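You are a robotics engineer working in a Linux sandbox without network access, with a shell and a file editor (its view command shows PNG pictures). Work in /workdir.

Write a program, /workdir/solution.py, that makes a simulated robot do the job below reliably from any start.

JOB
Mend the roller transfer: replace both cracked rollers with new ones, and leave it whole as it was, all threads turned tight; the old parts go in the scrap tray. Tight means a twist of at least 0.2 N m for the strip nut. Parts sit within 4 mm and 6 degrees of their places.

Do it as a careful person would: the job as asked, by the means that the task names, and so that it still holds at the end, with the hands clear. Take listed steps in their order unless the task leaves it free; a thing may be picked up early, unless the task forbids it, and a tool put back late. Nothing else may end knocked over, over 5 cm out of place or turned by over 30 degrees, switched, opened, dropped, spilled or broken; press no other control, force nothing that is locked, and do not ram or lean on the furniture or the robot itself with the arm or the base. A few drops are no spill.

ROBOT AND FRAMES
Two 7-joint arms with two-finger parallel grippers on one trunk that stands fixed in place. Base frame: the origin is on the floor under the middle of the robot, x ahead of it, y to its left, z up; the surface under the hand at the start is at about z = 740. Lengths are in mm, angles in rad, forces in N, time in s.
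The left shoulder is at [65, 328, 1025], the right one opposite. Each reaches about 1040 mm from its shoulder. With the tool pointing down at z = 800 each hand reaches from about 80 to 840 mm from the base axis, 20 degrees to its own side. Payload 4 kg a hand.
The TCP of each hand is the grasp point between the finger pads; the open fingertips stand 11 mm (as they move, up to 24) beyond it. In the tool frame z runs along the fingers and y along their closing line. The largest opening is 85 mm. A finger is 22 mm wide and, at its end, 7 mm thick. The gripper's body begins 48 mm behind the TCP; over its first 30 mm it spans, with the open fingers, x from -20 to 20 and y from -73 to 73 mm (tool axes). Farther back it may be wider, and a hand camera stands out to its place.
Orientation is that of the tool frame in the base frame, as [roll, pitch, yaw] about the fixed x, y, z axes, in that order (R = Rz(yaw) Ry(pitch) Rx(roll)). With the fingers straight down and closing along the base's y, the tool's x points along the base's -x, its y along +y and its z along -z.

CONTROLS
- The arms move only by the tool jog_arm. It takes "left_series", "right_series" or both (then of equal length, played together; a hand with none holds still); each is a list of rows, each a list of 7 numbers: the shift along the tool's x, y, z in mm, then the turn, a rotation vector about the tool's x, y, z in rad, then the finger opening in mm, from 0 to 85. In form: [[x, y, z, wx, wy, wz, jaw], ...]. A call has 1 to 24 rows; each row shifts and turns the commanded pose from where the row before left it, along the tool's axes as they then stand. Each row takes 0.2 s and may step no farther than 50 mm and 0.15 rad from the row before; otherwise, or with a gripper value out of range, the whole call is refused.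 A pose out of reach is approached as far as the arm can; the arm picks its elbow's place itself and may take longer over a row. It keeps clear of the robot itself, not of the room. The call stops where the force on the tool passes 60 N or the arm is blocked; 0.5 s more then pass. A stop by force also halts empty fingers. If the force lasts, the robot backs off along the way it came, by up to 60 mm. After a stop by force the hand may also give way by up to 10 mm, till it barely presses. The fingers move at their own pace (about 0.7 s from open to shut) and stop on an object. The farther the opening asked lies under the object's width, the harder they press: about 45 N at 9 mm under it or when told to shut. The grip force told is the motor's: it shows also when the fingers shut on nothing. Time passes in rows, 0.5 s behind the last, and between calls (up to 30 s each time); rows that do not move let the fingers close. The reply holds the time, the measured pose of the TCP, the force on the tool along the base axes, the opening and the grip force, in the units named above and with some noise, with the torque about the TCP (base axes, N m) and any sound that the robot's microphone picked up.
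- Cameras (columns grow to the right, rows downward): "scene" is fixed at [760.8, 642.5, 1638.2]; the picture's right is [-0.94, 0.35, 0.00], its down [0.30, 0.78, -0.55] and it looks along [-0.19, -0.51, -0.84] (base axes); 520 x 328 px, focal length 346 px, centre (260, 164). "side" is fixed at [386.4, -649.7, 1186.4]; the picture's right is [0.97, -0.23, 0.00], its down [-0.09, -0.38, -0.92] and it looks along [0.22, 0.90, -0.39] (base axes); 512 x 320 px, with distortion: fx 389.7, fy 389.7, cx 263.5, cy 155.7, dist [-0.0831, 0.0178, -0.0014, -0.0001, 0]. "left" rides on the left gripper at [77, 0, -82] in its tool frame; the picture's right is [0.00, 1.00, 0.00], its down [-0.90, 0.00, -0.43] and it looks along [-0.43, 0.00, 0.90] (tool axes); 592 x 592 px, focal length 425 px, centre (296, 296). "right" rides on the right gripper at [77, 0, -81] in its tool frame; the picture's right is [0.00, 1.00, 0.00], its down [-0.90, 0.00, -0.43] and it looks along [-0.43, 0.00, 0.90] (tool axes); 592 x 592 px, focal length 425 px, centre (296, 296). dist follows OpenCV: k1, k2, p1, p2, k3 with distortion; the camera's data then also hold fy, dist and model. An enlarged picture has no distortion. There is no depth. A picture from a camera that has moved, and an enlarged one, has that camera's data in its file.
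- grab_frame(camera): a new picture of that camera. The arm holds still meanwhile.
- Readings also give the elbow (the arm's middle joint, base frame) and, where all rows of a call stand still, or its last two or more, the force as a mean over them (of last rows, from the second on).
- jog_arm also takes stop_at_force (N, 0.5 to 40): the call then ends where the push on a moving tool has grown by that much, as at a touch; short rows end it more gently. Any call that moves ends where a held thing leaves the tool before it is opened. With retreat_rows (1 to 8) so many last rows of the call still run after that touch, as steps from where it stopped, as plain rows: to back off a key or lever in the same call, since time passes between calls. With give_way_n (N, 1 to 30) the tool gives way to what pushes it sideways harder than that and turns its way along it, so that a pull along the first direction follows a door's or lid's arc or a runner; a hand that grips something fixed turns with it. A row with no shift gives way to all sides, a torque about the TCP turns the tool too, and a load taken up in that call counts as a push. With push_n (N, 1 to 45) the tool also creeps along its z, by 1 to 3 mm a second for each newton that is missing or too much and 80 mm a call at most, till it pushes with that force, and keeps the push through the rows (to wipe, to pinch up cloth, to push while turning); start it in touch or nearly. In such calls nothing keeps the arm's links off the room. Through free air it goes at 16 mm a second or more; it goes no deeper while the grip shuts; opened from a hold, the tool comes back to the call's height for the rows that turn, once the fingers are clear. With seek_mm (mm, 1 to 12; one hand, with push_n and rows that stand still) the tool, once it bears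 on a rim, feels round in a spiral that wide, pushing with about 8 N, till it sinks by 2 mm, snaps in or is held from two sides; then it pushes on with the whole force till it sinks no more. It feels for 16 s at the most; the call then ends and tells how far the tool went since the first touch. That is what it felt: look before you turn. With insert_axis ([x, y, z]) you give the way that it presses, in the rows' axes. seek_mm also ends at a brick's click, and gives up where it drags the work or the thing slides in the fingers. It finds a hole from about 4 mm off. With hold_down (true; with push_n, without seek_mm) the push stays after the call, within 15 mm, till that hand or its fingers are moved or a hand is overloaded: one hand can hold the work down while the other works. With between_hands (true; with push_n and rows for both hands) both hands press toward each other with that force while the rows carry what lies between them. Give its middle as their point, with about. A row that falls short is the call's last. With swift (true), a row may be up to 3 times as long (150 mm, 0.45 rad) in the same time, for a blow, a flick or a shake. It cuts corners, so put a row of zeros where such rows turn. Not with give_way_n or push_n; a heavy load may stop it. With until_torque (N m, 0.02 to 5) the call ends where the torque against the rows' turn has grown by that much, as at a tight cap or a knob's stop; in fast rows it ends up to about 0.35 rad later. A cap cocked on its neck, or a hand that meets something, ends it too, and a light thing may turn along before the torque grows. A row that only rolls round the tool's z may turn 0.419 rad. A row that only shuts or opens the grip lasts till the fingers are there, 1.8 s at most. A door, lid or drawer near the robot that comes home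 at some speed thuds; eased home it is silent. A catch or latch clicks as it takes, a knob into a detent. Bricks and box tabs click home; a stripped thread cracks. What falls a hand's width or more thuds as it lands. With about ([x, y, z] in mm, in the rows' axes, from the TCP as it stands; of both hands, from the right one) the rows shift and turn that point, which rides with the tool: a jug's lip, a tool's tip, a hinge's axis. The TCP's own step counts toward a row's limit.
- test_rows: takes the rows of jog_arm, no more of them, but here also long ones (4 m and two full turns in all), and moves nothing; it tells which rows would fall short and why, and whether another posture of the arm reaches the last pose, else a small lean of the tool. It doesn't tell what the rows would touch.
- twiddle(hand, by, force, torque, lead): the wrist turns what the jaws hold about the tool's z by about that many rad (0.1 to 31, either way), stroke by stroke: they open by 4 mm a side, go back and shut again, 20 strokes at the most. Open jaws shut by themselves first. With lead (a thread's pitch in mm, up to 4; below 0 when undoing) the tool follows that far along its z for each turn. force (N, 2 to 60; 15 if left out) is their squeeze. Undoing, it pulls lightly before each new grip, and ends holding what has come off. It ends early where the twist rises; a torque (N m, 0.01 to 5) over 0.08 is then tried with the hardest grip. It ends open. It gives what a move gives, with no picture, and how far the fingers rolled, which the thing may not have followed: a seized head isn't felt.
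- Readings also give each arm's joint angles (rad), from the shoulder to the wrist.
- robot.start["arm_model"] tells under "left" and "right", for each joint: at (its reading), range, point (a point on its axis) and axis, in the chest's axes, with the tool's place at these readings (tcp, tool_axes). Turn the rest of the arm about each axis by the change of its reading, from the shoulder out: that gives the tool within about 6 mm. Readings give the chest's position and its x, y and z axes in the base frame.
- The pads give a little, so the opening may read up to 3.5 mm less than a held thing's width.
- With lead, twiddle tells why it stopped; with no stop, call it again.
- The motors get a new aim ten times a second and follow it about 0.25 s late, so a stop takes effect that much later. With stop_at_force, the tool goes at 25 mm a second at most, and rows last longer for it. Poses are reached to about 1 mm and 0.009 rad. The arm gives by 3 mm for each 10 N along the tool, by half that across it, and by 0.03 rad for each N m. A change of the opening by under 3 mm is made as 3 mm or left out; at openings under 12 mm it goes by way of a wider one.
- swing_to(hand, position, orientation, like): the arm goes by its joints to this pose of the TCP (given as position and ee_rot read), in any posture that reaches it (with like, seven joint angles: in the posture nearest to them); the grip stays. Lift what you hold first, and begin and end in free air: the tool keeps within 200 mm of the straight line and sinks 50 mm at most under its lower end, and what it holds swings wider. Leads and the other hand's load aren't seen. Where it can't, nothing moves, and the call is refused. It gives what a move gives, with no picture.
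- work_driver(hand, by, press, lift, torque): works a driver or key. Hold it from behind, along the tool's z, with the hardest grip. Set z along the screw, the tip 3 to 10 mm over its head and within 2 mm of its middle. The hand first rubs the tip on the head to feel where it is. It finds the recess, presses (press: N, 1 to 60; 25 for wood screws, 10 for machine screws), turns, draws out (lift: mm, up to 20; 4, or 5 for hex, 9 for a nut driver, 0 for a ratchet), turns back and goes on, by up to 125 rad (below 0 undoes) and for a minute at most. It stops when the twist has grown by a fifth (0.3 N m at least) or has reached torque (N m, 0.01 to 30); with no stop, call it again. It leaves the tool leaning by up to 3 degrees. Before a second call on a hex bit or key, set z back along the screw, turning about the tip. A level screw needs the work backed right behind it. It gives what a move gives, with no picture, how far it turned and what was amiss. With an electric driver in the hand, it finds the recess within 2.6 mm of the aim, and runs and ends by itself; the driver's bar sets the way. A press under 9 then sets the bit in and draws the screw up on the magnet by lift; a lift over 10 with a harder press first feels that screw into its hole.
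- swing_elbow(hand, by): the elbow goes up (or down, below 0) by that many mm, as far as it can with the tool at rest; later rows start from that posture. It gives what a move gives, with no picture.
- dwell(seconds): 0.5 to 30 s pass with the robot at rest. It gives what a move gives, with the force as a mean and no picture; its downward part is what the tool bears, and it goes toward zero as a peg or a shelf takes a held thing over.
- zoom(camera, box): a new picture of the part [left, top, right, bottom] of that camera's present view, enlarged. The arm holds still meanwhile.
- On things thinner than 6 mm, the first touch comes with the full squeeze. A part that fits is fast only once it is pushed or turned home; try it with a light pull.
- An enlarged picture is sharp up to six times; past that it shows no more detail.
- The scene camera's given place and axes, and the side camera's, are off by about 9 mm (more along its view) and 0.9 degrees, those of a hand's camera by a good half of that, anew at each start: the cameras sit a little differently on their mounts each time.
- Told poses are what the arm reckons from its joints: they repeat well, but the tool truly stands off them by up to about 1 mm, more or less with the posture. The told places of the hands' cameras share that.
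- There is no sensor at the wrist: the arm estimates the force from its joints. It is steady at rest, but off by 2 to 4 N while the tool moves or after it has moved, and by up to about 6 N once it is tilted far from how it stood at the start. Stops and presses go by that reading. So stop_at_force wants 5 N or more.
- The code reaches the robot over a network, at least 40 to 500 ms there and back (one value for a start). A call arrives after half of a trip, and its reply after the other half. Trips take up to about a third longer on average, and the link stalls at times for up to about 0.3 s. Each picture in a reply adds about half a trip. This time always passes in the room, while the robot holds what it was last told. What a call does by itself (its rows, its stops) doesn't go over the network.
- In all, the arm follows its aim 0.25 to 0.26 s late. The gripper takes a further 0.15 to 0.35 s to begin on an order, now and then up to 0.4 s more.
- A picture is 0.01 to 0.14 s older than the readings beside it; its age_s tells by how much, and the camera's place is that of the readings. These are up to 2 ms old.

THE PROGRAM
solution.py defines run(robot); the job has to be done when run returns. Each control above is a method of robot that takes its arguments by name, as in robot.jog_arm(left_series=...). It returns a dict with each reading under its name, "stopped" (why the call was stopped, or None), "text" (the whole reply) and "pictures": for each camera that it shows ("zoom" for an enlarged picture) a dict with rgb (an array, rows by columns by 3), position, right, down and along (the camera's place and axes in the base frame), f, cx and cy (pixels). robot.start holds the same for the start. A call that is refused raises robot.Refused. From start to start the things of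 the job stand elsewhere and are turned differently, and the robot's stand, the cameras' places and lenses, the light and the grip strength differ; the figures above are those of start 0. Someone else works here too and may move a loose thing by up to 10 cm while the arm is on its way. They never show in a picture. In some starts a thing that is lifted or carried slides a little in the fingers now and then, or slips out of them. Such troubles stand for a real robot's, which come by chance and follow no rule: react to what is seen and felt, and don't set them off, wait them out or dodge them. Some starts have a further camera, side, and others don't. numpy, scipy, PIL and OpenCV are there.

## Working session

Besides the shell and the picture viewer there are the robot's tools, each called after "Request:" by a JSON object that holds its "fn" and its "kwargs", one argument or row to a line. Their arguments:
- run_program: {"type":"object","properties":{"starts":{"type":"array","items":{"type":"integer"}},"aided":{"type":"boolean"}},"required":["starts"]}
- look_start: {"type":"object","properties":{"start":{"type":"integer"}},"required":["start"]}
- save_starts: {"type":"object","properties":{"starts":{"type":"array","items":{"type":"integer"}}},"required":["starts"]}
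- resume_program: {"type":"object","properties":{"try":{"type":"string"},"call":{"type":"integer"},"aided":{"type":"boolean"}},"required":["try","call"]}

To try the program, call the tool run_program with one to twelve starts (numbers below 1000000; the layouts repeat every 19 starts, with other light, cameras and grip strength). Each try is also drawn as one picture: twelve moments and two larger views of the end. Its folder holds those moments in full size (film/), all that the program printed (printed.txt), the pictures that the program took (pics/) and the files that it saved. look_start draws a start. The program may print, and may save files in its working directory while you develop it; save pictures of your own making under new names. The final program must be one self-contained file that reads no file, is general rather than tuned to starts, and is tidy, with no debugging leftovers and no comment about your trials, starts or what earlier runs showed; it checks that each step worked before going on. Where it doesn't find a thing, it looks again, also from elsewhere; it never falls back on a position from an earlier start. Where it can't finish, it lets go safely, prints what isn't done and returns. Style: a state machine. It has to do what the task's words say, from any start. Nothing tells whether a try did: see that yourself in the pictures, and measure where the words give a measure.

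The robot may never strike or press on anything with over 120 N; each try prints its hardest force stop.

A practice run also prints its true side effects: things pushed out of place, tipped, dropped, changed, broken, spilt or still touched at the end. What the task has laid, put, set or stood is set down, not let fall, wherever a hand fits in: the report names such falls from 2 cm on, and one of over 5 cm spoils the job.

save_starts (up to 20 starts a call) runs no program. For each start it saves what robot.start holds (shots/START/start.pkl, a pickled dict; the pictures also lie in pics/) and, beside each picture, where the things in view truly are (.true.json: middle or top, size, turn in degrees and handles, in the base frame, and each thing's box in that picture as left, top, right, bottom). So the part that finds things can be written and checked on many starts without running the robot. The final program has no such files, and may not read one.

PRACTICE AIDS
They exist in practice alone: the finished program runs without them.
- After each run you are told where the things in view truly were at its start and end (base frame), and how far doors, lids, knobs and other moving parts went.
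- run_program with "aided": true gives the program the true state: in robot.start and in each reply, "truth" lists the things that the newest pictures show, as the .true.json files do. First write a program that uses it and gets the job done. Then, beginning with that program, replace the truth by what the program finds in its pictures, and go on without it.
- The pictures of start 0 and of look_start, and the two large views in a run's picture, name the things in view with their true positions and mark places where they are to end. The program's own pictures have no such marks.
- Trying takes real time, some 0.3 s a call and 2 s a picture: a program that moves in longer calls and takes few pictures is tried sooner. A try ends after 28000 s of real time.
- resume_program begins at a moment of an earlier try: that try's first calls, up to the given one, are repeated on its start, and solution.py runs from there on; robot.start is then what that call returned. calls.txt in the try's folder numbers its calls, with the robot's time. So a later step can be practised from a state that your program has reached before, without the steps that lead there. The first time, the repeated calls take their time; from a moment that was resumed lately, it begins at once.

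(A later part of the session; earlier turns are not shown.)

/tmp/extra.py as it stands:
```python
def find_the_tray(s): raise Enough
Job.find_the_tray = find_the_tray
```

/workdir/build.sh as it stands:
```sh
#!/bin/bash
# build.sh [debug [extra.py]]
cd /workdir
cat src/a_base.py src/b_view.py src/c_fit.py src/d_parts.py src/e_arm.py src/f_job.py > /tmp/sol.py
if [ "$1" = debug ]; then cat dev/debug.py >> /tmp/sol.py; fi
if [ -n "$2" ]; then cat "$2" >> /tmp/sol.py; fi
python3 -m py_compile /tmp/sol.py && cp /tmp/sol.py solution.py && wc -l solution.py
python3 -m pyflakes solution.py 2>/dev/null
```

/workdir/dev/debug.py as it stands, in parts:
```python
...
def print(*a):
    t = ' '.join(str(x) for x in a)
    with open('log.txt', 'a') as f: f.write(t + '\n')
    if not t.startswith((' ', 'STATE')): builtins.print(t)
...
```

Request:
{"fn": "run_program", "kwargs": {
  "starts": [52,53,54,55,56,57,58,59,60,61,62,63],
  "aided": false
}}

```text
start 52: the program ran to its end; ended at 1060 s after 405 calls; force stops 0; side effects: none; picture: runs/020_start52/film.png
truly, at the start (base frame, mm): white roller middle [570.0, 60.0, 777.0], turned -90.0 degrees; white roller middle [600.0, -313.0, 765.0], turned -90.0 degrees; white roller middle [570.0, -28.0, 777.0], turned -90.0 degrees; white roller middle [570.0, -72.0, 777.0], turned -90.0 degrees; white roller middle [600.0, -366.0, 765.0], turned -90.0 degrees; white roller middle [570.0, -160.0, 777.0], turned -90.0 degrees; guide strip middle [501.0, -50.0, 792.0], turned -90.0 degrees; guide strip middle [639.0, -50.0, 792.0], turned -90.0 degrees; strip nut middle [501.0, -50.0, 805.0], turned -90.0 degrees; strip nut middle [639.0, -50.0, 805.0], turned -90.0 degrees; cracked roller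 middle [570.0, 16.0, 777.0], turned -90.0 degrees; cracked roller middle [570.0, -116.0, 777.0], turned -90.0 degrees; scrap tray top [609.0, 240.0, 744.0], turned -79.0 degrees; scrap tray middle [609.0, 240.0, 760.0], turned -79.0 degrees
truly, at the end (base frame, mm): white roller middle [570.0, 60.0, 777.0], turned -90.0 degrees; white roller middle [570.0, -115.0, 777.0], turned -90.0 degrees; white roller middle [570.0, -28.0, 777.0], turned -90.0 degrees; white roller middle [570.0, -72.0, 777.0], turned -90.0 degrees; white roller middle [570.0, 16.0, 777.0], turned -90.0 degrees; white roller middle [570.0, -160.0, 777.0], turned -90.0 degrees; guide strip middle [502.0, -49.0, 792.0], turned -90.0 degrees; guide strip middle [639.0, -49.0, 792.0], turned -90.0 degrees; strip nut middle [501.0, -50.0, 805.0], turned -28.0 degrees; strip nut middle [639.0, -50.0, 805.0], turned -125.0 degrees; cracked roller middle [614.0, 218.0, 757.0], turned -79.0 degrees; cracked roller middle [603.0, 265.0, 757.0], turned -79.0 degrees; scrap tray top [609.0, 240.0, 744.0], turned -79.0 degrees; scrap tray middle [609.0, 240.0, 760.0], turned -79.0 degrees
The transfer is mended.

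start 53: the program ran to its end; ended at 996 s after 422 calls; force stops 0; side effects: none; picture: runs/020_start53/film.png
truly, at the start (base frame, mm): white roller middle [570.0, 160.0, 777.0], turned -90.0 degrees; white roller middle [600.0, -214.0, 765.0], turned -90.0 degrees; white roller middle [570.0, 72.0, 777.0], turned -90.0 degrees; white roller middle [570.0, 28.0, 777.0], turned -90.0 degrees; white roller middle [600.0, -266.0, 765.0], turned -90.0 degrees; white roller middle [570.0, -60.0, 777.0], turned -90.0 degrees; guide strip middle [501.0, 50.0, 792.0], turned -90.0 degrees; guide strip middle [639.0, 50.0, 792.0], turned -90.0 degrees; strip nut middle [501.0, 50.0, 805.0], turned -90.0 degrees; strip nut middle [639.0, 50.0, 805.0], turned -90.0 degrees; cracked roller middle [570.0, 116.0, 777.0], turned -90.0 degrees; cracked roller middle [570.0, -16.0, 777.0], turned -90.0 degrees; scrap tray top [639.0, 395.0, 744.0], turned -56.0 degrees; scrap tray middle [639.0, 395.0, 760.0], turned -56.0 degrees
truly, at the end (base frame, mm): white roller middle [570.0, 160.0, 777.0], turned -90.0 degrees; white roller middle [569.0, -16.0, 777.0], turned -90.0 degrees; white roller middle [570.0, 72.0, 777.0], turned -90.0 degrees; white roller middle [570.0, 28.0, 777.0], turned -90.0 degrees; white roller middle [569.0, 116.0, 777.0], turned -90.0 degrees; white roller middle [570.0, -60.0, 777.0], turned -90.0 degrees; guide strip middle [501.0, 50.0, 792.0], turned -90.0 degrees; guide strip middle [640.0, 50.0, 792.0], turned -90.0 degrees; strip nut middle [501.0, 50.0, 805.0], turned 130.0 degrees; strip nut middle [639.0, 50.0, 805.0], turned 46.0 degrees; cracked roller middle [652.0, 377.0, 757.0], turned -56.0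 degrees; cracked roller middle [626.0, 413.0, 757.0], turned -56.0 degrees; scrap tray top [639.0, 395.0, 744.0], turned -56.0 degrees; scrap tray middle [639.0, 395.0, 760.0], turned -56.0 degrees
take_out: the strip (x -69, y +0) does not come free
The transfer is mended.

start 54: the program ran to its end; ended at 1197 s after 480 calls; force stops 0; side effects: none; picture: runs/020_start54/film.png
truly, at the start (base frame, mm): white roller middle [670.0, 160.0, 777.0], turned -90.0 degrees; white roller middle [700.0, -213.0, 765.0], turned -90.0 degrees; white roller middle [670.0, 72.0, 777.0], turned -90.0 degrees; white roller middle [670.0, 28.0, 777.0], turned -90.0 degrees; white roller middle [700.0, -266.0, 765.0], turned -90.0 degrees; white roller middle [670.0, -60.0, 777.0], turned -90.0 degrees; guide strip middle [601.0, 50.0, 792.0], turned -90.0 degrees; guide strip middle [739.0, 50.0, 792.0], turned -90.0 degrees; strip nut middle [601.0, 50.0, 805.0], turned -90.0 degrees; strip nut middle [739.0, 50.0, 805.0], turned -90.0 degrees; cracked roller middle [670.0, 116.0, 777.0], turned -90.0 degrees; cracked roller middle [670.0, -16.0, 777.0], turned -90.0 degrees; scrap tray top [752.0, 354.0, 744.0], turned -82.0 degrees
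truly, at the end (base frame, mm): white roller middle [670.0, 160.0, 777.0], turned -90.0 degrees; white roller middle [669.0, -16.0, 777.0], turned -90.0 degrees; white roller middle [670.0, 72.0, 777.0], turned -90.0 degrees; white roller middle [670.0, 28.0, 777.0], turned -90.0 degrees; white roller middle [669.0, 116.0, 777.0], turned -90.0 degrees; white roller middle [670.0, -60.0, 777.0], turned -90.0 degrees; guide strip middle [602.0, 50.0, 792.0], turned -90.0 degrees; guide strip middle [739.0, 51.0, 792.0], turned -90.0 degrees; strip nut middle [601.0, 50.0, 805.0], turned 138.0 degrees; strip nut middle [739.0, 50.0, 805.0], turned -125.0 degrees; cracked roller middle [757.0, 328.0, 757.0], turned -82.0 degrees; cracked roller middle [750.0, 375.0, 757.0], turned -81.0 degrees; scrap tray top [752.0, 354.0, 744.0], turned -82.0 degrees
The transfer is mended.

start 55: the program ran to its end; ended at 987 s after 407 calls; force stops 0; side effects: none; picture: runs/020_start55/film.png
truly, at the start (base frame, mm): white roller middle [570.0, 60.0, 777.0], turned -90.0 degrees; white roller middle [600.0, -313.0, 765.0], turned -90.0 degrees; white roller middle [570.0, -28.0, 777.0], turned -90.0 degrees; white roller middle [570.0, -72.0, 777.0], turned -90.0 degrees; white roller middle [600.0, -366.0, 765.0], turned -90.0 degrees; white roller middle [570.0, -160.0, 777.0], turned -90.0 degrees; guide strip middle [501.0, -50.0, 792.0], turned -90.0 degrees; guide strip middle [639.0, -50.0, 792.0], turned -90.0 degrees; strip nut middle [501.0, -50.0, 805.0], turned -90.0 degrees; strip nut middle [639.0, -50.0, 805.0], turned -90.0 degrees; cracked roller middle [570.0, 16.0, 777.0], turned -90.0 degrees; cracked roller middle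 [570.0, -116.0, 777.0], turned -90.0 degrees; scrap tray top [521.0, 293.0, 744.0], turned -64.0 degrees; scrap tray middle [521.0, 293.0, 760.0], turned -64.0 degrees
truly, at the end (base frame, mm): white roller middle [570.0, 60.0, 777.0], turned -90.0 degrees; white roller middle [568.0, -116.0, 777.0], turned -90.0 degrees; white roller middle [570.0, -28.0, 777.0], turned -90.0 degrees; white roller middle [570.0, -72.0, 777.0], turned -90.0 degrees; white roller middle [569.0, 16.0, 777.0], turned -90.0 degrees; white roller middle [570.0, -160.0, 777.0], turned -90.0 degrees; guide strip middle [501.0, -50.0, 792.0], turned -90.0 degrees; guide strip middle [639.0, -50.0, 792.0], turned -90.0 degrees; strip nut middle [501.0, -50.0, 805.0], turned -29.0 degrees; strip nut middle [639.0, -50.0, 805.0], turned -124.0 degrees; cracked roller middle [532.0, 273.0, 757.0], turned -64.0 degrees; cracked roller middle [513.0, 315.0, 757.0], turned -64.0 degrees; scrap tray top [521.0, 293.0, 744.0], turned -64.0 degrees; scrap tray middle [521.0, 293.0, 760.0], turned -64.0 degrees
The transfer is mended.

start 56: the program ran to its end; ended at 978 s after 417 calls; force stops 0; side effects: none; picture: runs/020_start56/film.png
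truly, at the start (base frame, mm): white roller middle [570.0, 60.0, 777.0], turned -90.0 degrees; white roller middle [600.0, -313.0, 765.0], turned -90.0 degrees; white roller middle [570.0, -28.0, 777.0], turned -90.0 degrees; white roller middle [570.0, -72.0, 777.0], turned -90.0 degrees; white roller middle [600.0, -366.0, 765.0], turned -90.0 degrees; white roller middle [570.0, -160.0, 777.0], turned -90.0 degrees; guide strip middle [501.0, -50.0, 792.0], turned -90.0 degrees; guide strip middle [639.0, -50.0, 792.0], turned -90.0 degrees; strip nut middle [501.0, -50.0, 805.0], turned -90.0 degrees; strip nut middle [639.0, -50.0, 805.0], turned -90.0 degrees; cracked roller middle [570.0, 16.0, 777.0], turned -90.0 degrees; cracked roller middle [570.0, -116.0, 777.0], turned -90.0 degrees; scrap tray top [686.0, 257.0, 744.0], turned -100.0 degrees; leaflet middle [877.0, -77.0, 873.0], turned -79.0 degrees
truly, at the end (base frame, mm): white roller middle [570.0, 60.0, 777.0], turned -90.0 degrees; white roller middle [569.0, -115.0, 777.0], turned -90.0 degrees; white roller middle [570.0, -28.0, 777.0], turned -90.0 degrees; white roller middle [570.0, -72.0, 777.0], turned -90.0 degrees; white roller middle [569.0, 17.0, 777.0], turned -90.0 degrees; white roller middle [570.0, -160.0, 777.0], turned -90.0 degrees; guide strip middle [501.0, -49.0, 792.0], turned -90.0 degrees; guide strip middle [640.0, -50.0, 792.0], turned -90.0 degrees; strip nut middle [501.0, -50.0, 805.0], turned -26.0 degrees; strip nut middle [639.0, -50.0, 805.0], turned -122.0 degrees; cracked roller middle [681.0, 231.0, 757.0], turned -100.0 degrees; cracked roller middle [691.0, 281.0, 757.0], turned -100.0 degrees; scrap tray top [686.0, 257.0, 744.0], turned -100.0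 degrees
The transfer is mended.

start 57: the program ran to its end; ended at 952 s after 434 calls; force stops 0; side effects: none; picture: runs/020_start57/film.png
truly, at the start (base frame, mm): white roller middle [620.0, 260.0, 777.0], turned -90.0 degrees; white roller middle [650.0, -114.0, 765.0], turned -90.0 degrees; white roller middle [620.0, 172.0, 777.0], turned -90.0 degrees; white roller middle [620.0, 128.0, 777.0], turned -90.0 degrees; white roller middle [650.0, -166.0, 765.0], turned -90.0 degrees; white roller middle [620.0, 40.0, 777.0], turned -90.0 degrees; guide strip middle [551.0, 150.0, 792.0], turned -90.0 degrees; guide strip middle [689.0, 150.0, 792.0], turned -90.0 degrees; strip nut middle [551.0, 150.0, 805.0], turned -90.0 degrees; strip nut middle [689.0, 150.0, 805.0], turned -90.0 degrees; cracked roller middle [620.0, 216.0, 777.0], turned -90.0 degrees; cracked roller middle [620.0, 84.0, 777.0], turned -90.0 degrees; scrap tray top [551.0, 470.0, 744.0], turned -103.0 degrees; scrap tray middle [551.0, 470.0, 760.0], turned -103.0 degrees
truly, at the end (base frame, mm): white roller middle [620.0, 260.0, 777.0], turned -90.0 degrees; white roller middle [620.0, 84.0, 777.0], turned -90.0 degrees; white roller middle [620.0, 172.0, 777.0], turned -90.0 degrees; white roller middle [620.0, 128.0, 777.0], turned -90.0 degrees; white roller middle [620.0, 216.0, 777.0], turned -90.0 degrees; white roller middle [620.0, 40.0, 777.0], turned -90.0 degrees; guide strip middle [551.0, 150.0, 792.0], turned -90.0 degrees; guide strip middle [688.0, 150.0, 792.0], turned -90.0 degrees; strip nut middle [551.0, 150.0, 805.0], turned -126.0 degrees; strip nut middle [689.0, 150.0, 805.0], turned -122.0 degrees; cracked roller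 middle [546.0, 448.0, 757.0], turned -103.0 degrees; cracked roller middle [556.0, 496.0, 757.0], turned -102.0 degrees; scrap tray top [551.0, 470.0, 744.0], turned -103.0 degrees; scrap tray middle [551.0, 470.0, 760.0], turned -103.0 degrees
The transfer is mended.

start 58: the program ran to its end; ended at 1018 s after 415 calls; force stops 0; side effects: none; picture: runs/020_start58/film.png
truly, at the start (base frame, mm): white roller middle [620.0, 60.0, 777.0], turned -90.0 degrees; white roller middle [650.0, -313.0, 765.0], turned -90.0 degrees; white roller middle [620.0, -28.0, 777.0], turned -90.0 degrees; white roller middle [620.0, -72.0, 777.0], turned -90.0 degrees; white roller middle [650.0, -366.0, 765.0], turned -90.0 degrees; white roller middle [620.0, -160.0, 777.0], turned -90.0 degrees; guide strip middle [551.0, -50.0, 792.0], turned -90.0 degrees; guide strip middle [689.0, -50.0, 792.0], turned -90.0 degrees; strip nut middle [551.0, -50.0, 805.0], turned -90.0 degrees; strip nut middle [689.0, -50.0, 805.0], turned -90.0 degrees; cracked roller middle [620.0, 16.0, 777.0], turned -90.0 degrees; cracked roller middle [620.0, -116.0, 777.0], turned -90.0 degrees; scrap tray top [597.0, 259.0, 744.0], turned -67.0 degrees; scrap tray middle [597.0, 259.0, 760.0], turned -67.0 degrees
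truly, at the end (base frame, mm): white roller middle [620.0, 60.0, 777.0], turned -90.0 degrees; white roller middle [619.0, -116.0, 777.0], turned -90.0 degrees; white roller middle [620.0, -28.0, 777.0], turned -90.0 degrees; white roller middle [619.0, -71.0, 777.0], turned -90.0 degrees; white roller middle [618.0, 16.0, 777.0], turned -90.0 degrees; white roller middle [620.0, -160.0, 777.0], turned -90.0 degrees; guide strip middle [551.0, -49.0, 792.0], turned -90.0 degrees; guide strip middle [689.0, -50.0, 792.0], turned -90.0 degrees; strip nut middle [551.0, -50.0, 805.0], turned -31.0 degrees; strip nut middle [689.0, -50.0, 805.0], turned -126.0 degrees; cracked roller middle [607.0, 239.0, 757.0], turned -67.0 degrees; cracked roller middle [592.0, 281.0, 757.0], turned -66.0 degrees; scrap tray top [598.0, 259.0, 744.0], turned -66.0 degrees; scrap tray middle [598.0, 259.0, 760.0], turned -66.0 degrees
The transfer is mended.

start 59: the program ran to its end; ended at 1040 s after 428 calls; force stops 0; side effects: none; picture: runs/020_start59/film.png
truly, at the start (base frame, mm): white roller middle [570.0, 160.0, 777.0], turned -90.0 degrees; white roller middle [600.0, -214.0, 765.0], turned -90.0 degrees; white roller middle [570.0, 72.0, 777.0], turned -90.0 degrees; white roller middle [570.0, 28.0, 777.0], turned -90.0 degrees; white roller middle [600.0, -266.0, 765.0], turned -90.0 degrees; white roller middle [570.0, -60.0, 777.0], turned -90.0 degrees; guide strip middle [501.0, 50.0, 792.0], turned -90.0 degrees; guide strip middle [639.0, 50.0, 792.0], turned -90.0 degrees; strip nut middle [501.0, 50.0, 805.0], turned -90.0 degrees; strip nut middle [639.0, 50.0, 805.0], turned -90.0 degrees; cracked roller middle [570.0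, 116.0, 777.0], turned -90.0 degrees; cracked roller middle [570.0, -16.0, 777.0], turned -90.0 degrees; scrap tray top [511.0, 360.0, 744.0], turned -60.0 degrees; scrap tray middle [511.0, 360.0, 760.0], turned -60.0 degrees
truly, at the end (base frame, mm): white roller middle [570.0, 160.0, 777.0], turned -90.0 degrees; white roller middle [570.0, -16.0, 777.0], turned -90.0 degrees; white roller middle [570.0, 72.0, 777.0], turned -90.0 degrees; white roller middle [570.0, 28.0, 777.0], turned -90.0 degrees; white roller middle [569.0, 116.0, 777.0], turned -90.0 degrees; white roller middle [570.0, -60.0, 777.0], turned -90.0 degrees; guide strip middle [501.0, 50.0, 792.0], turned -90.0 degrees; guide strip middle [639.0, 50.0, 792.0], turned -90.0 degrees; strip nut middle [501.0, 50.0, 805.0], turned 139.0 degrees; strip nut middle [639.0, 50.0, 805.0], turned -35.0 degrees; cracked roller middle [524.0, 339.0, 757.0], turned -60.0 degrees; cracked roller middle [497.0, 382.0, 757.0], turned -60.0 degrees; scrap tray top [511.0, 360.0, 744.0], turned -60.0 degrees; scrap tray middle [511.0, 360.0, 760.0], turned -60.0 degrees
park: the nut (x +69, y +0) has slipped out of the fingers
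The transfer is mended.

start 60: the program ran to its end; ended at 1161 s after 483 calls; force stops 0; side effects: none; picture: runs/020_start60/film.png
truly, at the start (base frame, mm): white roller middle [670.0, 110.0, 777.0], turned -90.0 degrees; white roller middle [700.0, -263.0, 765.0], turned -90.0 degrees; white roller middle [670.0, 22.0, 777.0], turned -90.0 degrees; white roller middle [670.0, -22.0, 777.0], turned -90.0 degrees; white roller middle [700.0, -316.0, 765.0], turned -90.0 degrees; white roller middle [670.0, -110.0, 777.0], turned -90.0 degrees; guide strip middle [601.0, 0.0, 792.0], turned -90.0 degrees; guide strip middle [739.0, 0.0, 792.0], turned -90.0 degrees; strip nut middle [601.0, 0.0, 805.0], turned -90.0 degrees; strip nut middle [739.0, 0.0, 805.0], turned -90.0 degrees; cracked roller middle [670.0, 66.0, 777.0], turned -90.0 degrees; cracked roller middle [670.0, -66.0, 777.0], turned -90.0 degrees; scrap tray top [640.0, 338.0, 744.0], turned -101.0 degrees; scrap tray middle [640.0, 338.0, 760.0], turned -101.0 degrees
truly, at the end (base frame, mm): white roller middle [670.0, 110.0, 777.0], turned -90.0 degrees; white roller middle [669.0, -66.0, 777.0], turned -90.0 degrees; white roller middle [670.0, 22.0, 777.0], turned -90.0 degrees; white roller middle [670.0, -21.0, 777.0], turned -90.0 degrees; white roller middle [669.0, 66.0, 777.0], turned -90.0 degrees; white roller middle [670.0, -110.0, 777.0], turned -90.0 degrees; guide strip middle [601.0, 0.0, 792.0], turned -90.0 degrees; guide strip middle [739.0, 0.0, 792.0], turned -90.0 degrees; strip nut middle [601.0, 0.0, 805.0], turned 132.0 degrees; strip nut middle [739.0, 0.0, 805.0], turned -178.0 degrees; cracked roller middle [636.0, 313.0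, 757.0], turned -101.0 degrees; cracked roller middle [645.0, 360.0, 757.0], turned -101.0 degrees; scrap tray top [640.0, 338.0, 744.0], turned -101.0 degrees; scrap tray middle [640.0, 338.0, 760.0], turned -101.0 degrees
take_off_nut: the nut (x +69, y +0) does not turn
The transfer is mended.

start 61: the program ran to its end; ended at 1005 s after 416 calls; force stops 0; side effects: none; picture: runs/020_start61/film.png
truly, at the start (base frame, mm): white roller middle [570.0, 160.0, 777.0], turned -90.0 degrees; white roller middle [600.0, -213.0, 765.0], turned -90.0 degrees; white roller middle [570.0, 72.0, 777.0], turned -90.0 degrees; white roller middle [570.0, 28.0, 777.0], turned -90.0 degrees; white roller middle [600.0, -266.0, 765.0], turned -90.0 degrees; white roller middle [570.0, -60.0, 777.0], turned -90.0 degrees; guide strip middle [501.0, 50.0, 792.0], turned -90.0 degrees; guide strip middle [639.0, 50.0, 792.0], turned -90.0 degrees; strip nut middle [501.0, 50.0, 805.0], turned -90.0 degrees; strip nut middle [639.0, 50.0, 805.0], turned -90.0 degrees; cracked roller middle [570.0, 116.0, 777.0], turned -90.0 degrees; cracked roller middle [570.0, -16.0, 777.0], turned -90.0 degrees; scrap tray top [542.0, 356.0, 744.0], turned -71.0 degrees; scrap tray middle [542.0, 356.0, 760.0], turned -71.0 degrees
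truly, at the end (base frame, mm): white roller middle [570.0, 160.0, 777.0], turned -90.0 degrees; white roller middle [569.0, -16.0, 777.0], turned -90.0 degrees; white roller middle [570.0, 72.0, 777.0], turned -90.0 degrees; white roller middle [570.0, 28.0, 777.0], turned -90.0 degrees; white roller middle [569.0, 116.0, 777.0], turned -90.0 degrees; white roller middle [570.0, -60.0, 777.0], turned -90.0 degrees; guide strip middle [500.0, 50.0, 792.0], turned -90.0 degrees; guide strip middle [639.0, 50.0, 792.0], turned -90.0 degrees; strip nut middle [501.0, 50.0, 805.0], turned 131.0 degrees; strip nut middle [639.0, 50.0, 805.0], turned 47.0 degrees; cracked roller middle [549.0, 334.0, 757.0], turned -71.0 degrees; cracked roller middle [535.0, 380.0, 757.0], turned -71.0 degrees; scrap tray top [542.0, 356.0, 744.0], turned -71.0 degrees; scrap tray middle [542.0, 356.0, 760.0], turned -71.0 degrees
The transfer is mended.

start 62: the program ran to its end; ended at 1107 s after 433 calls; force stops 0; side effects: none; picture: runs/020_start62/film.png
truly, at the start (base frame, mm): white roller middle [620.0, 110.0, 777.0], turned -90.0 degrees; white roller middle [650.0, -264.0, 765.0], turned -90.0 degrees; white roller middle [620.0, 22.0, 777.0], turned -90.0 degrees; white roller middle [620.0, -22.0, 777.0], turned -90.0 degrees; white roller middle [650.0, -316.0, 765.0], turned -90.0 degrees; white roller middle [620.0, -110.0, 777.0], turned -90.0 degrees; guide strip middle [551.0, 0.0, 792.0], turned -90.0 degrees; guide strip middle [689.0, 0.0, 792.0], turned -90.0 degrees; strip nut middle [551.0, 0.0, 805.0], turned -90.0 degrees; strip nut middle [689.0, 0.0, 805.0], turned -90.0 degrees; cracked roller middle [620.0, 66.0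, 777.0], turned -90.0 degrees; cracked roller middle [620.0, -66.0, 777.0], turned -90.0 degrees; scrap tray top [535.0, 281.0, 744.0], turned -55.0 degrees; scrap tray middle [535.0, 281.0, 760.0], turned -55.0 degrees
truly, at the end (base frame, mm): white roller middle [620.0, 110.0, 777.0], turned -90.0 degrees; white roller middle [619.0, -66.0, 777.0], turned -90.0 degrees; white roller middle [620.0, 22.0, 777.0], turned -90.0 degrees; white roller middle [620.0, -22.0, 777.0], turned -90.0 degrees; white roller middle [620.0, 66.0, 777.0], turned -90.0 degrees; white roller middle [620.0, -110.0, 777.0], turned -90.0 degrees; guide strip middle [551.0, 0.0, 792.0], turned -90.0 degrees; guide strip middle [689.0, 0.0, 792.0], turned -90.0 degrees; strip nut middle [551.0, 0.0, 805.0], turned -27.0 degrees; strip nut middle [689.0, 0.0, 805.0], turned -11.0 degrees; cracked roller middle [549.0, 263.0, 757.0], turned -55.0 degrees; cracked roller middle [521.0, 303.0, 757.0], turned -55.0 degrees; scrap tray top [535.0, 281.0, 744.0], turned -54.0 degrees; scrap tray middle [535.0, 281.0, 760.0], turned -54.0 degrees
The transfer is mended.

start 63: the program ran to its end; ended at 977 s after 417 calls; force stops 0; side effects: none; picture: runs/020_start63/film.png
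truly, at the start (base frame, mm): white roller middle [570.0, 60.0, 777.0], turned -90.0 degrees; white roller middle [600.0, -313.0, 765.0], turned -90.0 degrees; white roller middle [570.0, -28.0, 777.0], turned -90.0 degrees; white roller middle [570.0, -72.0, 777.0], turned -90.0 degrees; white roller middle [600.0, -366.0, 765.0], turned -90.0 degrees; white roller middle [570.0, -160.0, 777.0], turned -90.0 degrees; guide strip middle [501.0, -50.0, 792.0], turned -90.0 degrees; guide strip middle [639.0, -50.0, 792.0], turned -90.0 degrees; strip nut middle [501.0, -50.0, 805.0], turned -90.0 degrees; strip nut middle [639.0, -50.0, 805.0], turned -90.0 degrees; cracked roller middle [570.0, 16.0, 777.0], turned -90.0 degrees; cracked roller middle [570.0, -116.0, 777.0], turned -90.0 degrees; scrap tray top [498.0, 286.0, 744.0], turned -122.0 degrees; scrap tray middle [498.0, 286.0, 760.0], turned -122.0 degrees
truly, at the end (base frame, mm): white roller middle [570.0, 61.0, 777.0], turned -90.0 degrees; white roller middle [569.0, -116.0, 777.0], turned -90.0 degrees; white roller middle [570.0, -28.0, 777.0], turned -90.0 degrees; white roller middle [570.0, -72.0, 777.0], turned -90.0 degrees; white roller middle [569.0, 17.0, 777.0], turned -90.0 degrees; white roller middle [570.0, -160.0, 777.0], turned -90.0 degrees; guide strip middle [501.0, -49.0, 792.0], turned -90.0 degrees; guide strip middle [640.0, -49.0, 792.0], turned -90.0 degrees; strip nut middle [501.0, -50.0, 805.0], turned 60.0 degrees; strip nut middle [639.0, -50.0, 805.0], turned -126.0 degrees; cracked roller middle [485.0, 265.0, 757.0], turned -122.0 degrees; cracked roller middle [514.0, 306.0, 757.0], turned -122.0 degrees; scrap tray top [498.0, 286.0, 744.0], turned -122.0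 degrees; scrap tray middle [498.0, 286.0, 760.0], turned -122.0 degrees
insert: the nut (x -69, y +0) has slipped out of the fingers
The transfer is mended.
```

```bash
cd /workdir/runs && ls 020_start53 020_start53/film | head -40; head -3 020_start53/calls.txt | cut -c1-300; grep -n -i 'stop' 020_start53/calls.txt | cut -c1-260 | head -12; echo; grep -n -i 'stop' 020_start60/calls.txt | cut -c1-260 | head -12; grep -il leaflet /workdir/shots/*/pics/*.json /workdir/start0/pics/* 2>/dev/null | head
```

```text
020_start53:
calls.txt
film
film.png
pics
printed.txt
solution.py

020_start53/film:
00_0s.png
01_39s.png
02_77s.png
03_102s.png
04_155s.png
05_227s.png
06_322s.png
07_456s.png
08_626s.png
09_736s.png
10_867s.png
11_996s.png
1 8.2 s swing_to
2 15.9 s swing_to
3 19.5 s jog_arm

/workdir/shots/10/pics/000_left.true.json
/workdir/shots/10/pics/000_right.true.json
/workdir/shots/10/pics/000_scene.true.json
/workdir/shots/10/pics/000_side.true.json
/workdir/shots/4/pics/000_left.true.json
/workdir/shots/4/pics/000_right.true.json
/workdir/shots/4/pics/000_scene.true.json
/workdir/shots/4/pics/000_side.true.json
/workdir/shots/8/pics/000_left.true.json
/workdir/shots/8/pics/000_right.true.json
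```

View /workdir/runs/020_start56/film.png

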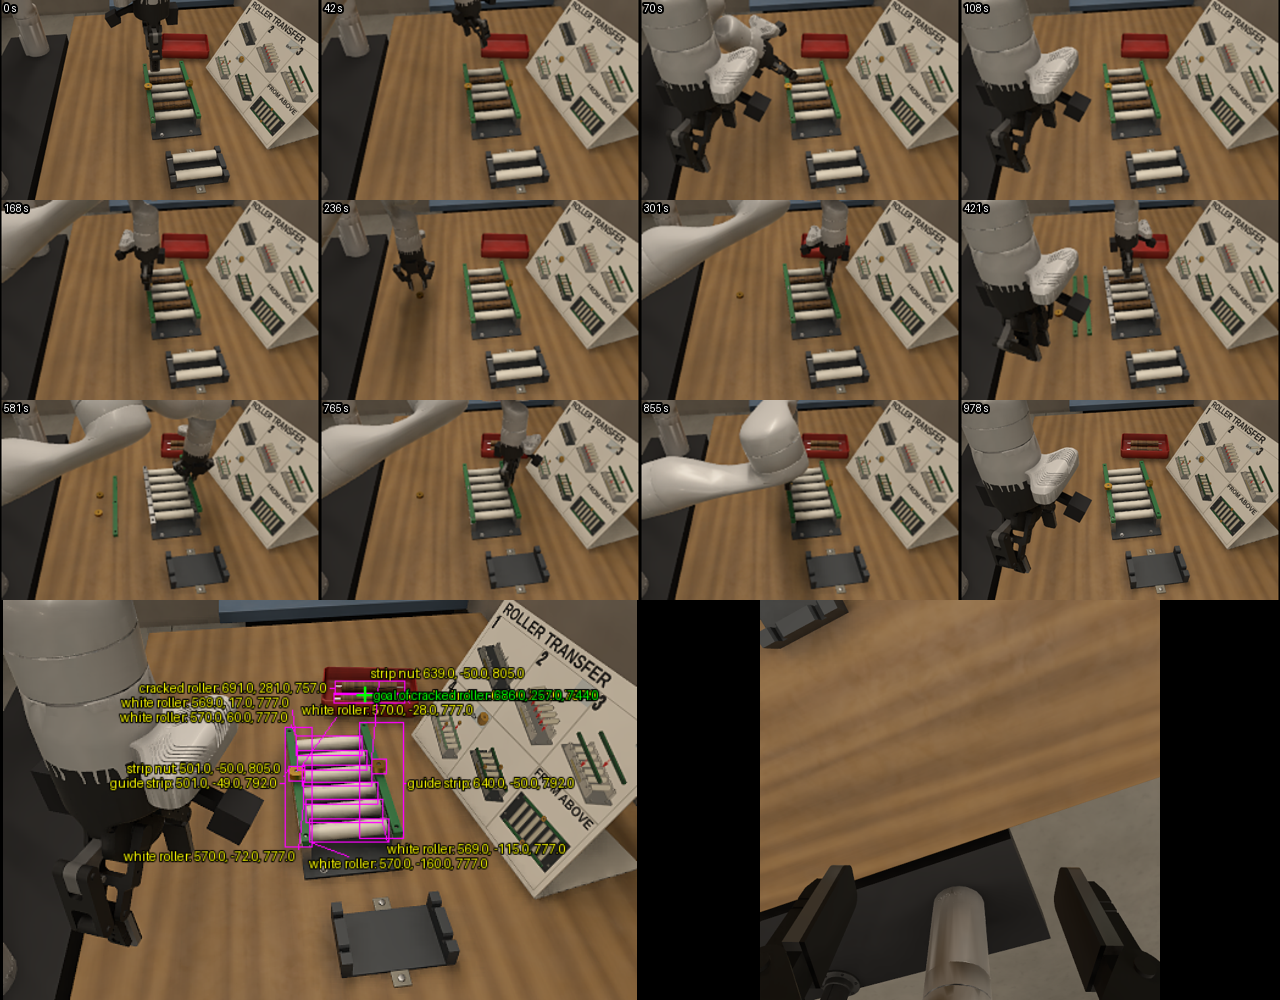

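```bash
cd /workdir/runs && echo 60; awk '$2>140 && $2<470 {printf "%s:%s:%s ",$1,$2,substr($4,1,4)}' 020_start60/calls.txt; echo; echo 53; awk '$2>330 && $2<430 {printf "%s:%s:%s ",$1,$2,substr($4,1,4)}' 020_start53/calls.txt; echo; ls 020_start60/pics | head -80 | tr '\n' ' '
```

```text
60
72:142.7:jog_ 73:142.9:grab 74:145.3:jog_ 75:145.5:grab 76:146.9:jog_ 77:149.6:swin 78:152.5:jog_ 79:152.7:grab 80:158.4:jog_ 81:161.1:jog_ 82:162.5:jog_ 83:167.7:jog_ 84:174.4:jog_ 85:179.6:jog_ 86:187.0:jog_ 87:192.2:jog_ 88:198.9:jog_ 89:204.0:jog_ 90:210.8:jog_ 91:215.8:jog_ 92:222.6:jog_ 93:227.8:jog_ 94:234.5:jog_ 95:239.7:jog_ 96:246.4:jog_ 97:251.6:jog_ 98:258.4:jog_ 99:263.5:jog_ 100:264.4:jog_ 101:266.1:jog_ 102:266.3:grab 103:266.6:zoom 104:270.9:jog_ 105:273.7:jog_ 106:275.0:jog_ 107:276.2:jog_ 108:278.1:jog_ 109:280.9:jog_ 110:281.1:grab 111:284.4:jog_ 112:287.1:jog_ 113:288.6:jog_ 114:290.3:jog_ 115:291.6:jog_ 116:294.8:jog_ 117:296.7:jog_ 118:296.9:grab 119:297.2:zoom 120:299.6:jog_ 121:299.8:grab 122:303.1:jog_ 123:305.8:jog_ 124:307.8:jog_ 125:310.6:jog_ 126:314.6:jog_ 127:317.2:jog_ 128:321.5:jog_ 129:324.1:jog_ 130:328.1:jog_ 131:330.7:jog_ 132:335.1:jog_ 133:337.8:jog_ 134:342.0:jog_ 135:344.6:jog_ 136:348.8:jog_ 137:351.4:jog_ 138:355.7:jog_ 139:358.3:jog_ 140:362.5:jog_ 141:365.1:jog_ 142:369.5:jog_ 143:372.1:jog_ 144:376.3:jog_ 145:378.9:jog_ 146:383.4:jog_ 147:386.0:jog_ 148:390.2:jog_ 149:392.8:jog_ 150:397.0:jog_ 151:399.6:jog_ 152:403.7:jog_ 153:406.3:jog_ 154:410.5:jog_ 155:413.1:jog_ 156:417.4:jog_ 157:420.0:jog_ 158:424.2:jog_ 159:426.8:jog_ 160:431.1:jog_ 161:433.7:jog_ 162:437.9:jog_ 163:440.5:jog_ 164:445.0:jog_ 165:447.6:jog_ 166:451.4:jog_ 167:454.1:jog_ 168:458.3:jog_ 169:460.9:jog_ 170:465.4:jog_ 171:468.7:jog_ 172:469.6:jog_ 
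53
125:333.3:jog_ 126:340.2:jog_ 127:345.3:jog_ 128:351.9:jog_ 129:356.9:jog_ 130:357.7:jog_ 131:359.3:jog_ 132:359.4:grab 133:359.6:zoom 134:365.6:jog_ 135:367.4:jog_ 136:369.8:jog_ 137:371.4:jog_ 138:373.2:jog_ 139:377.5:jog_ 140:377.6:grab 141:381.3:jog_ 142:383.9:jog_ 143:385.1:jog_ 144:386.9:jog_ 145:388.3:jog_ 146:392.5:jog_ 147:394.1:jog_ 148:394.2:grab 149:395.9:jog_ 150:396.0:grab 151:399.8:jog_ 152:399.9:grab 153:404.3:jog_ 154:406.9:jog_ 155:408.1:jog_ 156:410.8:jog_ 157:410.9:grab 158:411.6:zoom 159:414.5:jog_ 160:417.1:jog_ 161:418.7:jog_ 162:420.4:jog_ 163:424.2:jog_ 164:424.4:grab 165:428.2:jog_ 
000_left.json 000_left.png 000_right.json 000_right.png 000_scene.json 000_scene.png 000_side.json 000_side.png 006_right.json 006_right.png 010_left.json 010_left.png 014_left.json 014_left.png 018_left.json 018_left.png 021_left.json 021_left.png 025_left.json 025_left.png 029_left.json 029_left.png 032_left.json 032_left.png 037_left.json 037_left.png 041_left.json 041_left.png 047_right.json 047_right.png 051_right.json 051_right.png 055_right.json 055_right.png 058_right.json 058_right.png 062_right.json 062_right.png 066_right.json 066_right.png 069_right.json 069_right.png 073_right.json 073_right.png 078_left.json 078_left.png 082_right.json 082_right.png 085_right.json 085_right.png 087_right.json 087_right.png 089_right.json 089_right.png 092_right.json 092_right.png 094_right.json 094_right.png 099_left.json 099_left.png 131_left.json 131_left.png 132_zoom.json 132_zoom.png 140_left.json 140_left.png 149_left.json 149_left.png 150_zoom.json 150_zoom.png 152_left.json 152_left.png 213_left.json 213_left.png 214_zoom.json 214_zoom.png 221_left.json 221_left.png 227_left.json 227_left.png 
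```

```bash
cd /workdir && cat > solution.py <<'EOF'
def run(robot):
    print('stopped:', robot.start.get('stopped'))
    print(robot.start['text'])
EOF
```

```text
(no output)
```

Request:
{"fn": "resume_program", "kwargs": {
  "try": "020_start60",
  "call": 114
}}

```text
start 60: the program ran to its end; ended at 290 s after 0 calls; force stops 0; side effects: roller strip is still touched; roller nut is still touched; picture: runs/021_start60/film.png
truly, at the start (base frame, mm): white roller middle [670.0, 110.0, 777.0], turned -90.0 degrees; white roller middle [700.0, -263.0, 765.0], turned -90.0 degrees; white roller middle [670.0, 22.0, 777.0], turned -90.0 degrees; white roller middle [670.0, -22.0, 777.0], turned -90.0 degrees; white roller middle [700.0, -316.0, 765.0], turned -90.0 degrees; white roller middle [670.0, -110.0, 777.0], turned -90.0 degrees; guide strip middle [601.0, 0.0, 792.0], turned -90.0 degrees; guide strip middle [739.0, 0.0, 792.0], turned -90.0 degrees; strip nut middle [601.0, 0.0, 805.0], turned -90.0 degrees; strip nut middle [739.0, 0.0, 805.0], turned -90.0 degrees; cracked roller middle [670.0, 66.0, 777.0], turned -90.0 degrees; cracked roller middle [670.0, -66.0, 777.0], turned -90.0 degrees; scrap tray top [640.0, 338.0, 744.0], turned -101.0 degrees; scrap tray middle [640.0, 338.0, 760.0], turned -101.0 degrees
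truly, at the end (base frame, mm): white roller middle [670.0, 110.0, 777.0], turned -90.0 degrees; white roller middle [700.0, -263.0, 765.0], turned -90.0 degrees; white roller middle [670.0, 22.0, 777.0], turned -90.0 degrees; white roller middle [670.0, -22.0, 777.0], turned -90.0 degrees; white roller middle [700.0, -316.0, 765.0], turned -90.0 degrees; white roller middle [670.0, -110.0, 777.0], turned -90.0 degrees; guide strip middle [601.0, 0.0, 792.0], turned -90.0 degrees; guide strip middle [739.0, 0.0, 792.0], turned -90.0 degrees; strip nut middle [431.0, 44.0, 747.0], turned 68.0 degrees; strip nut middle [739.0, 0.0, 806.0], turned -58.0 degrees; cracked roller middle [670.0, 66.0, 777.0], turned -90.0 degrees; cracked roller middle [670.0, -66.0, 777.0], turned -90.0 degrees; scrap tray top [640.0, 338.0, 744.0], turned -101.0 degrees; leaflet middle [976.0, 95.0, 873.0], turned -83.0 degrees; scrap tray middle [640.0, 338.0, 760.0], turned -101.0 degrees
stopped: stopped in row 2 (left hand): the held thing left the tool; the commanded pose is now the measured one
time: 290.3
left_position: [740.6, -1.2, 823.1]
left_ee_rot: [-3.138, -0.269, -0.621]
left_ft_force: [0.3, -0.5, 1.1]
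left_moment: [0.13, -0.14, 0.21]
left_width: 24.0
left_finger_force: 47.8
left_joint angles: [0.585, 1.121, 0.473, 0.784, -0.546, 1.061, 0.417]
left_elbow: [380.0, 125.0, 1205.0]
right_position: [354.5, -453.8, 1044.5]
right_ee_rot: [-3.141, -0.002, -0.398]
right_ft_force: [-1.8, 0.9, -1.6]
right_moment: [0.05, -0.18, 0.07]
right_width: 85.1
right_finger_force: 0.0
right_joint angles: [-0.426, 0.044, -0.024, 1.82, 0.002, 1.276, 0.002]
right_elbow: [74.1, -341.9, 1445.0]
left joints allow a turn about the tool's z of: [2.967, -3.665]
chest position: [-0.2, 0.1, 1024.7]
chest axes: [[1.0, 0.0, 0.0], [0.0, 1.0, 0.0], [0.0, 0.0, 1.0]]
stopped in row 2 (left hand): the held thing left the tool; the commanded pose is now the measured one
```

Request:
{"fn": "resume_program", "kwargs": {
  "try": "020_start53",
  "call": 144
}}

```text
start 53: the program ran to its end; ended at 387 s after 0 calls; force stops 0; side effects: roller strip is still touched; picture: runs/022_start53/film.png
truly, at the start (base frame, mm): white roller middle [570.0, 160.0, 777.0], turned -90.0 degrees; white roller middle [600.0, -214.0, 765.0], turned -90.0 degrees; white roller middle [570.0, 72.0, 777.0], turned -90.0 degrees; white roller middle [570.0, 28.0, 777.0], turned -90.0 degrees; white roller middle [600.0, -266.0, 765.0], turned -90.0 degrees; white roller middle [570.0, -60.0, 777.0], turned -90.0 degrees; guide strip middle [501.0, 50.0, 792.0], turned -90.0 degrees; guide strip middle [639.0, 50.0, 792.0], turned -90.0 degrees; strip nut middle [501.0, 50.0, 805.0], turned -90.0 degrees; strip nut middle [639.0, 50.0, 805.0], turned -90.0 degrees; cracked roller middle [570.0, 116.0, 777.0], turned -90.0 degrees; cracked roller middle [570.0, -16.0, 777.0], turned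 -90.0 degrees; scrap tray top [639.0, 395.0, 744.0], turned -56.0 degrees; scrap tray middle [639.0, 395.0, 760.0], turned -56.0 degrees
truly, at the end (base frame, mm): white roller middle [570.0, 160.0, 777.0], turned -90.0 degrees; white roller middle [600.0, -214.0, 765.0], turned -90.0 degrees; white roller middle [570.0, 72.0, 777.0], turned -90.0 degrees; white roller middle [570.0, 28.0, 777.0], turned -90.0 degrees; white roller middle [600.0, -266.0, 765.0], turned -90.0 degrees; white roller middle [570.0, -60.0, 777.0], turned -90.0 degrees; guide strip middle [501.0, 50.0, 792.0], turned -90.0 degrees; guide strip middle [639.0, 50.0, 792.0], turned -90.0 degrees; strip nut middle [333.0, 96.0, 747.0], turned 68.0 degrees; strip nut middle [333.0, 6.0, 747.0], turned -23.0 degrees; cracked roller middle [570.0, 116.0, 777.0], turned -90.0 degrees; cracked roller middle [570.0, -16.0, 777.0], turned -90.0 degrees; scrap tray top [639.0, 395.0, 744.0], turned -56.0 degrees; scrap tray middle [639.0, 395.0, 760.0], turned -56.0 degrees; leaflet middle [896.0, -43.0, 873.0], turned -98.0 degrees
stopped: stopped in row 6 (left hand): the force on the tool changed by as much as was asked; the commanded pose now lies on the row's line, as far along as the tool got
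time: 386.9
left_position: [502.5, 57.7, 811.1]
left_ee_rot: [-3.138, -0.302, -1.57]
left_ft_force: [1.0, 0.6, 1.6]
left_moment: [-0.17, 0.0, -0.17]
left_width: 14.1
left_finger_force: 45.1
left_joint angles: [0.222, 0.726, -0.253, 1.723, -0.194, 0.593, 1.321]
left_elbow: [332.1, 274.1, 1341.0]
right_position: [354.5, -454.0, 1044.5]
right_ee_rot: [-3.14, 0.002, -0.4]
right_ft_force: [-1.1, -0.5, -1.1]
right_moment: [0.08, -0.11, 0.04]
right_width: 85.2
right_finger_force: 0.0
right_joint angles: [-0.429, 0.045, -0.028, 1.819, 0.0, 1.278, 0.003]
right_elbow: [75.1, -343.1, 1444.8]
left joints allow a turn about the tool's z of: [2.793, -5.061]
chest position: [0.0, -0.0, 1024.9]
chest axes: [[1.0, 0.0, 0.0], [0.0, 1.0, 0.0], [0.0, 0.0, 1.0]]
stopped in row 6 (left hand): the force on the tool changed by as much as was asked; the commanded pose now lies on the row's line, as far along as the tool got
```

```bash
cd /workdir && ./build.sh; md5sum solution.py /tmp/final_020.py
```

```text
1731 solution.py
090a2b3f2b13d0ce0956cd73bf3bf164  solution.py
090a2b3f2b13d0ce0956cd73bf3bf164  /tmp/final_020.py
```

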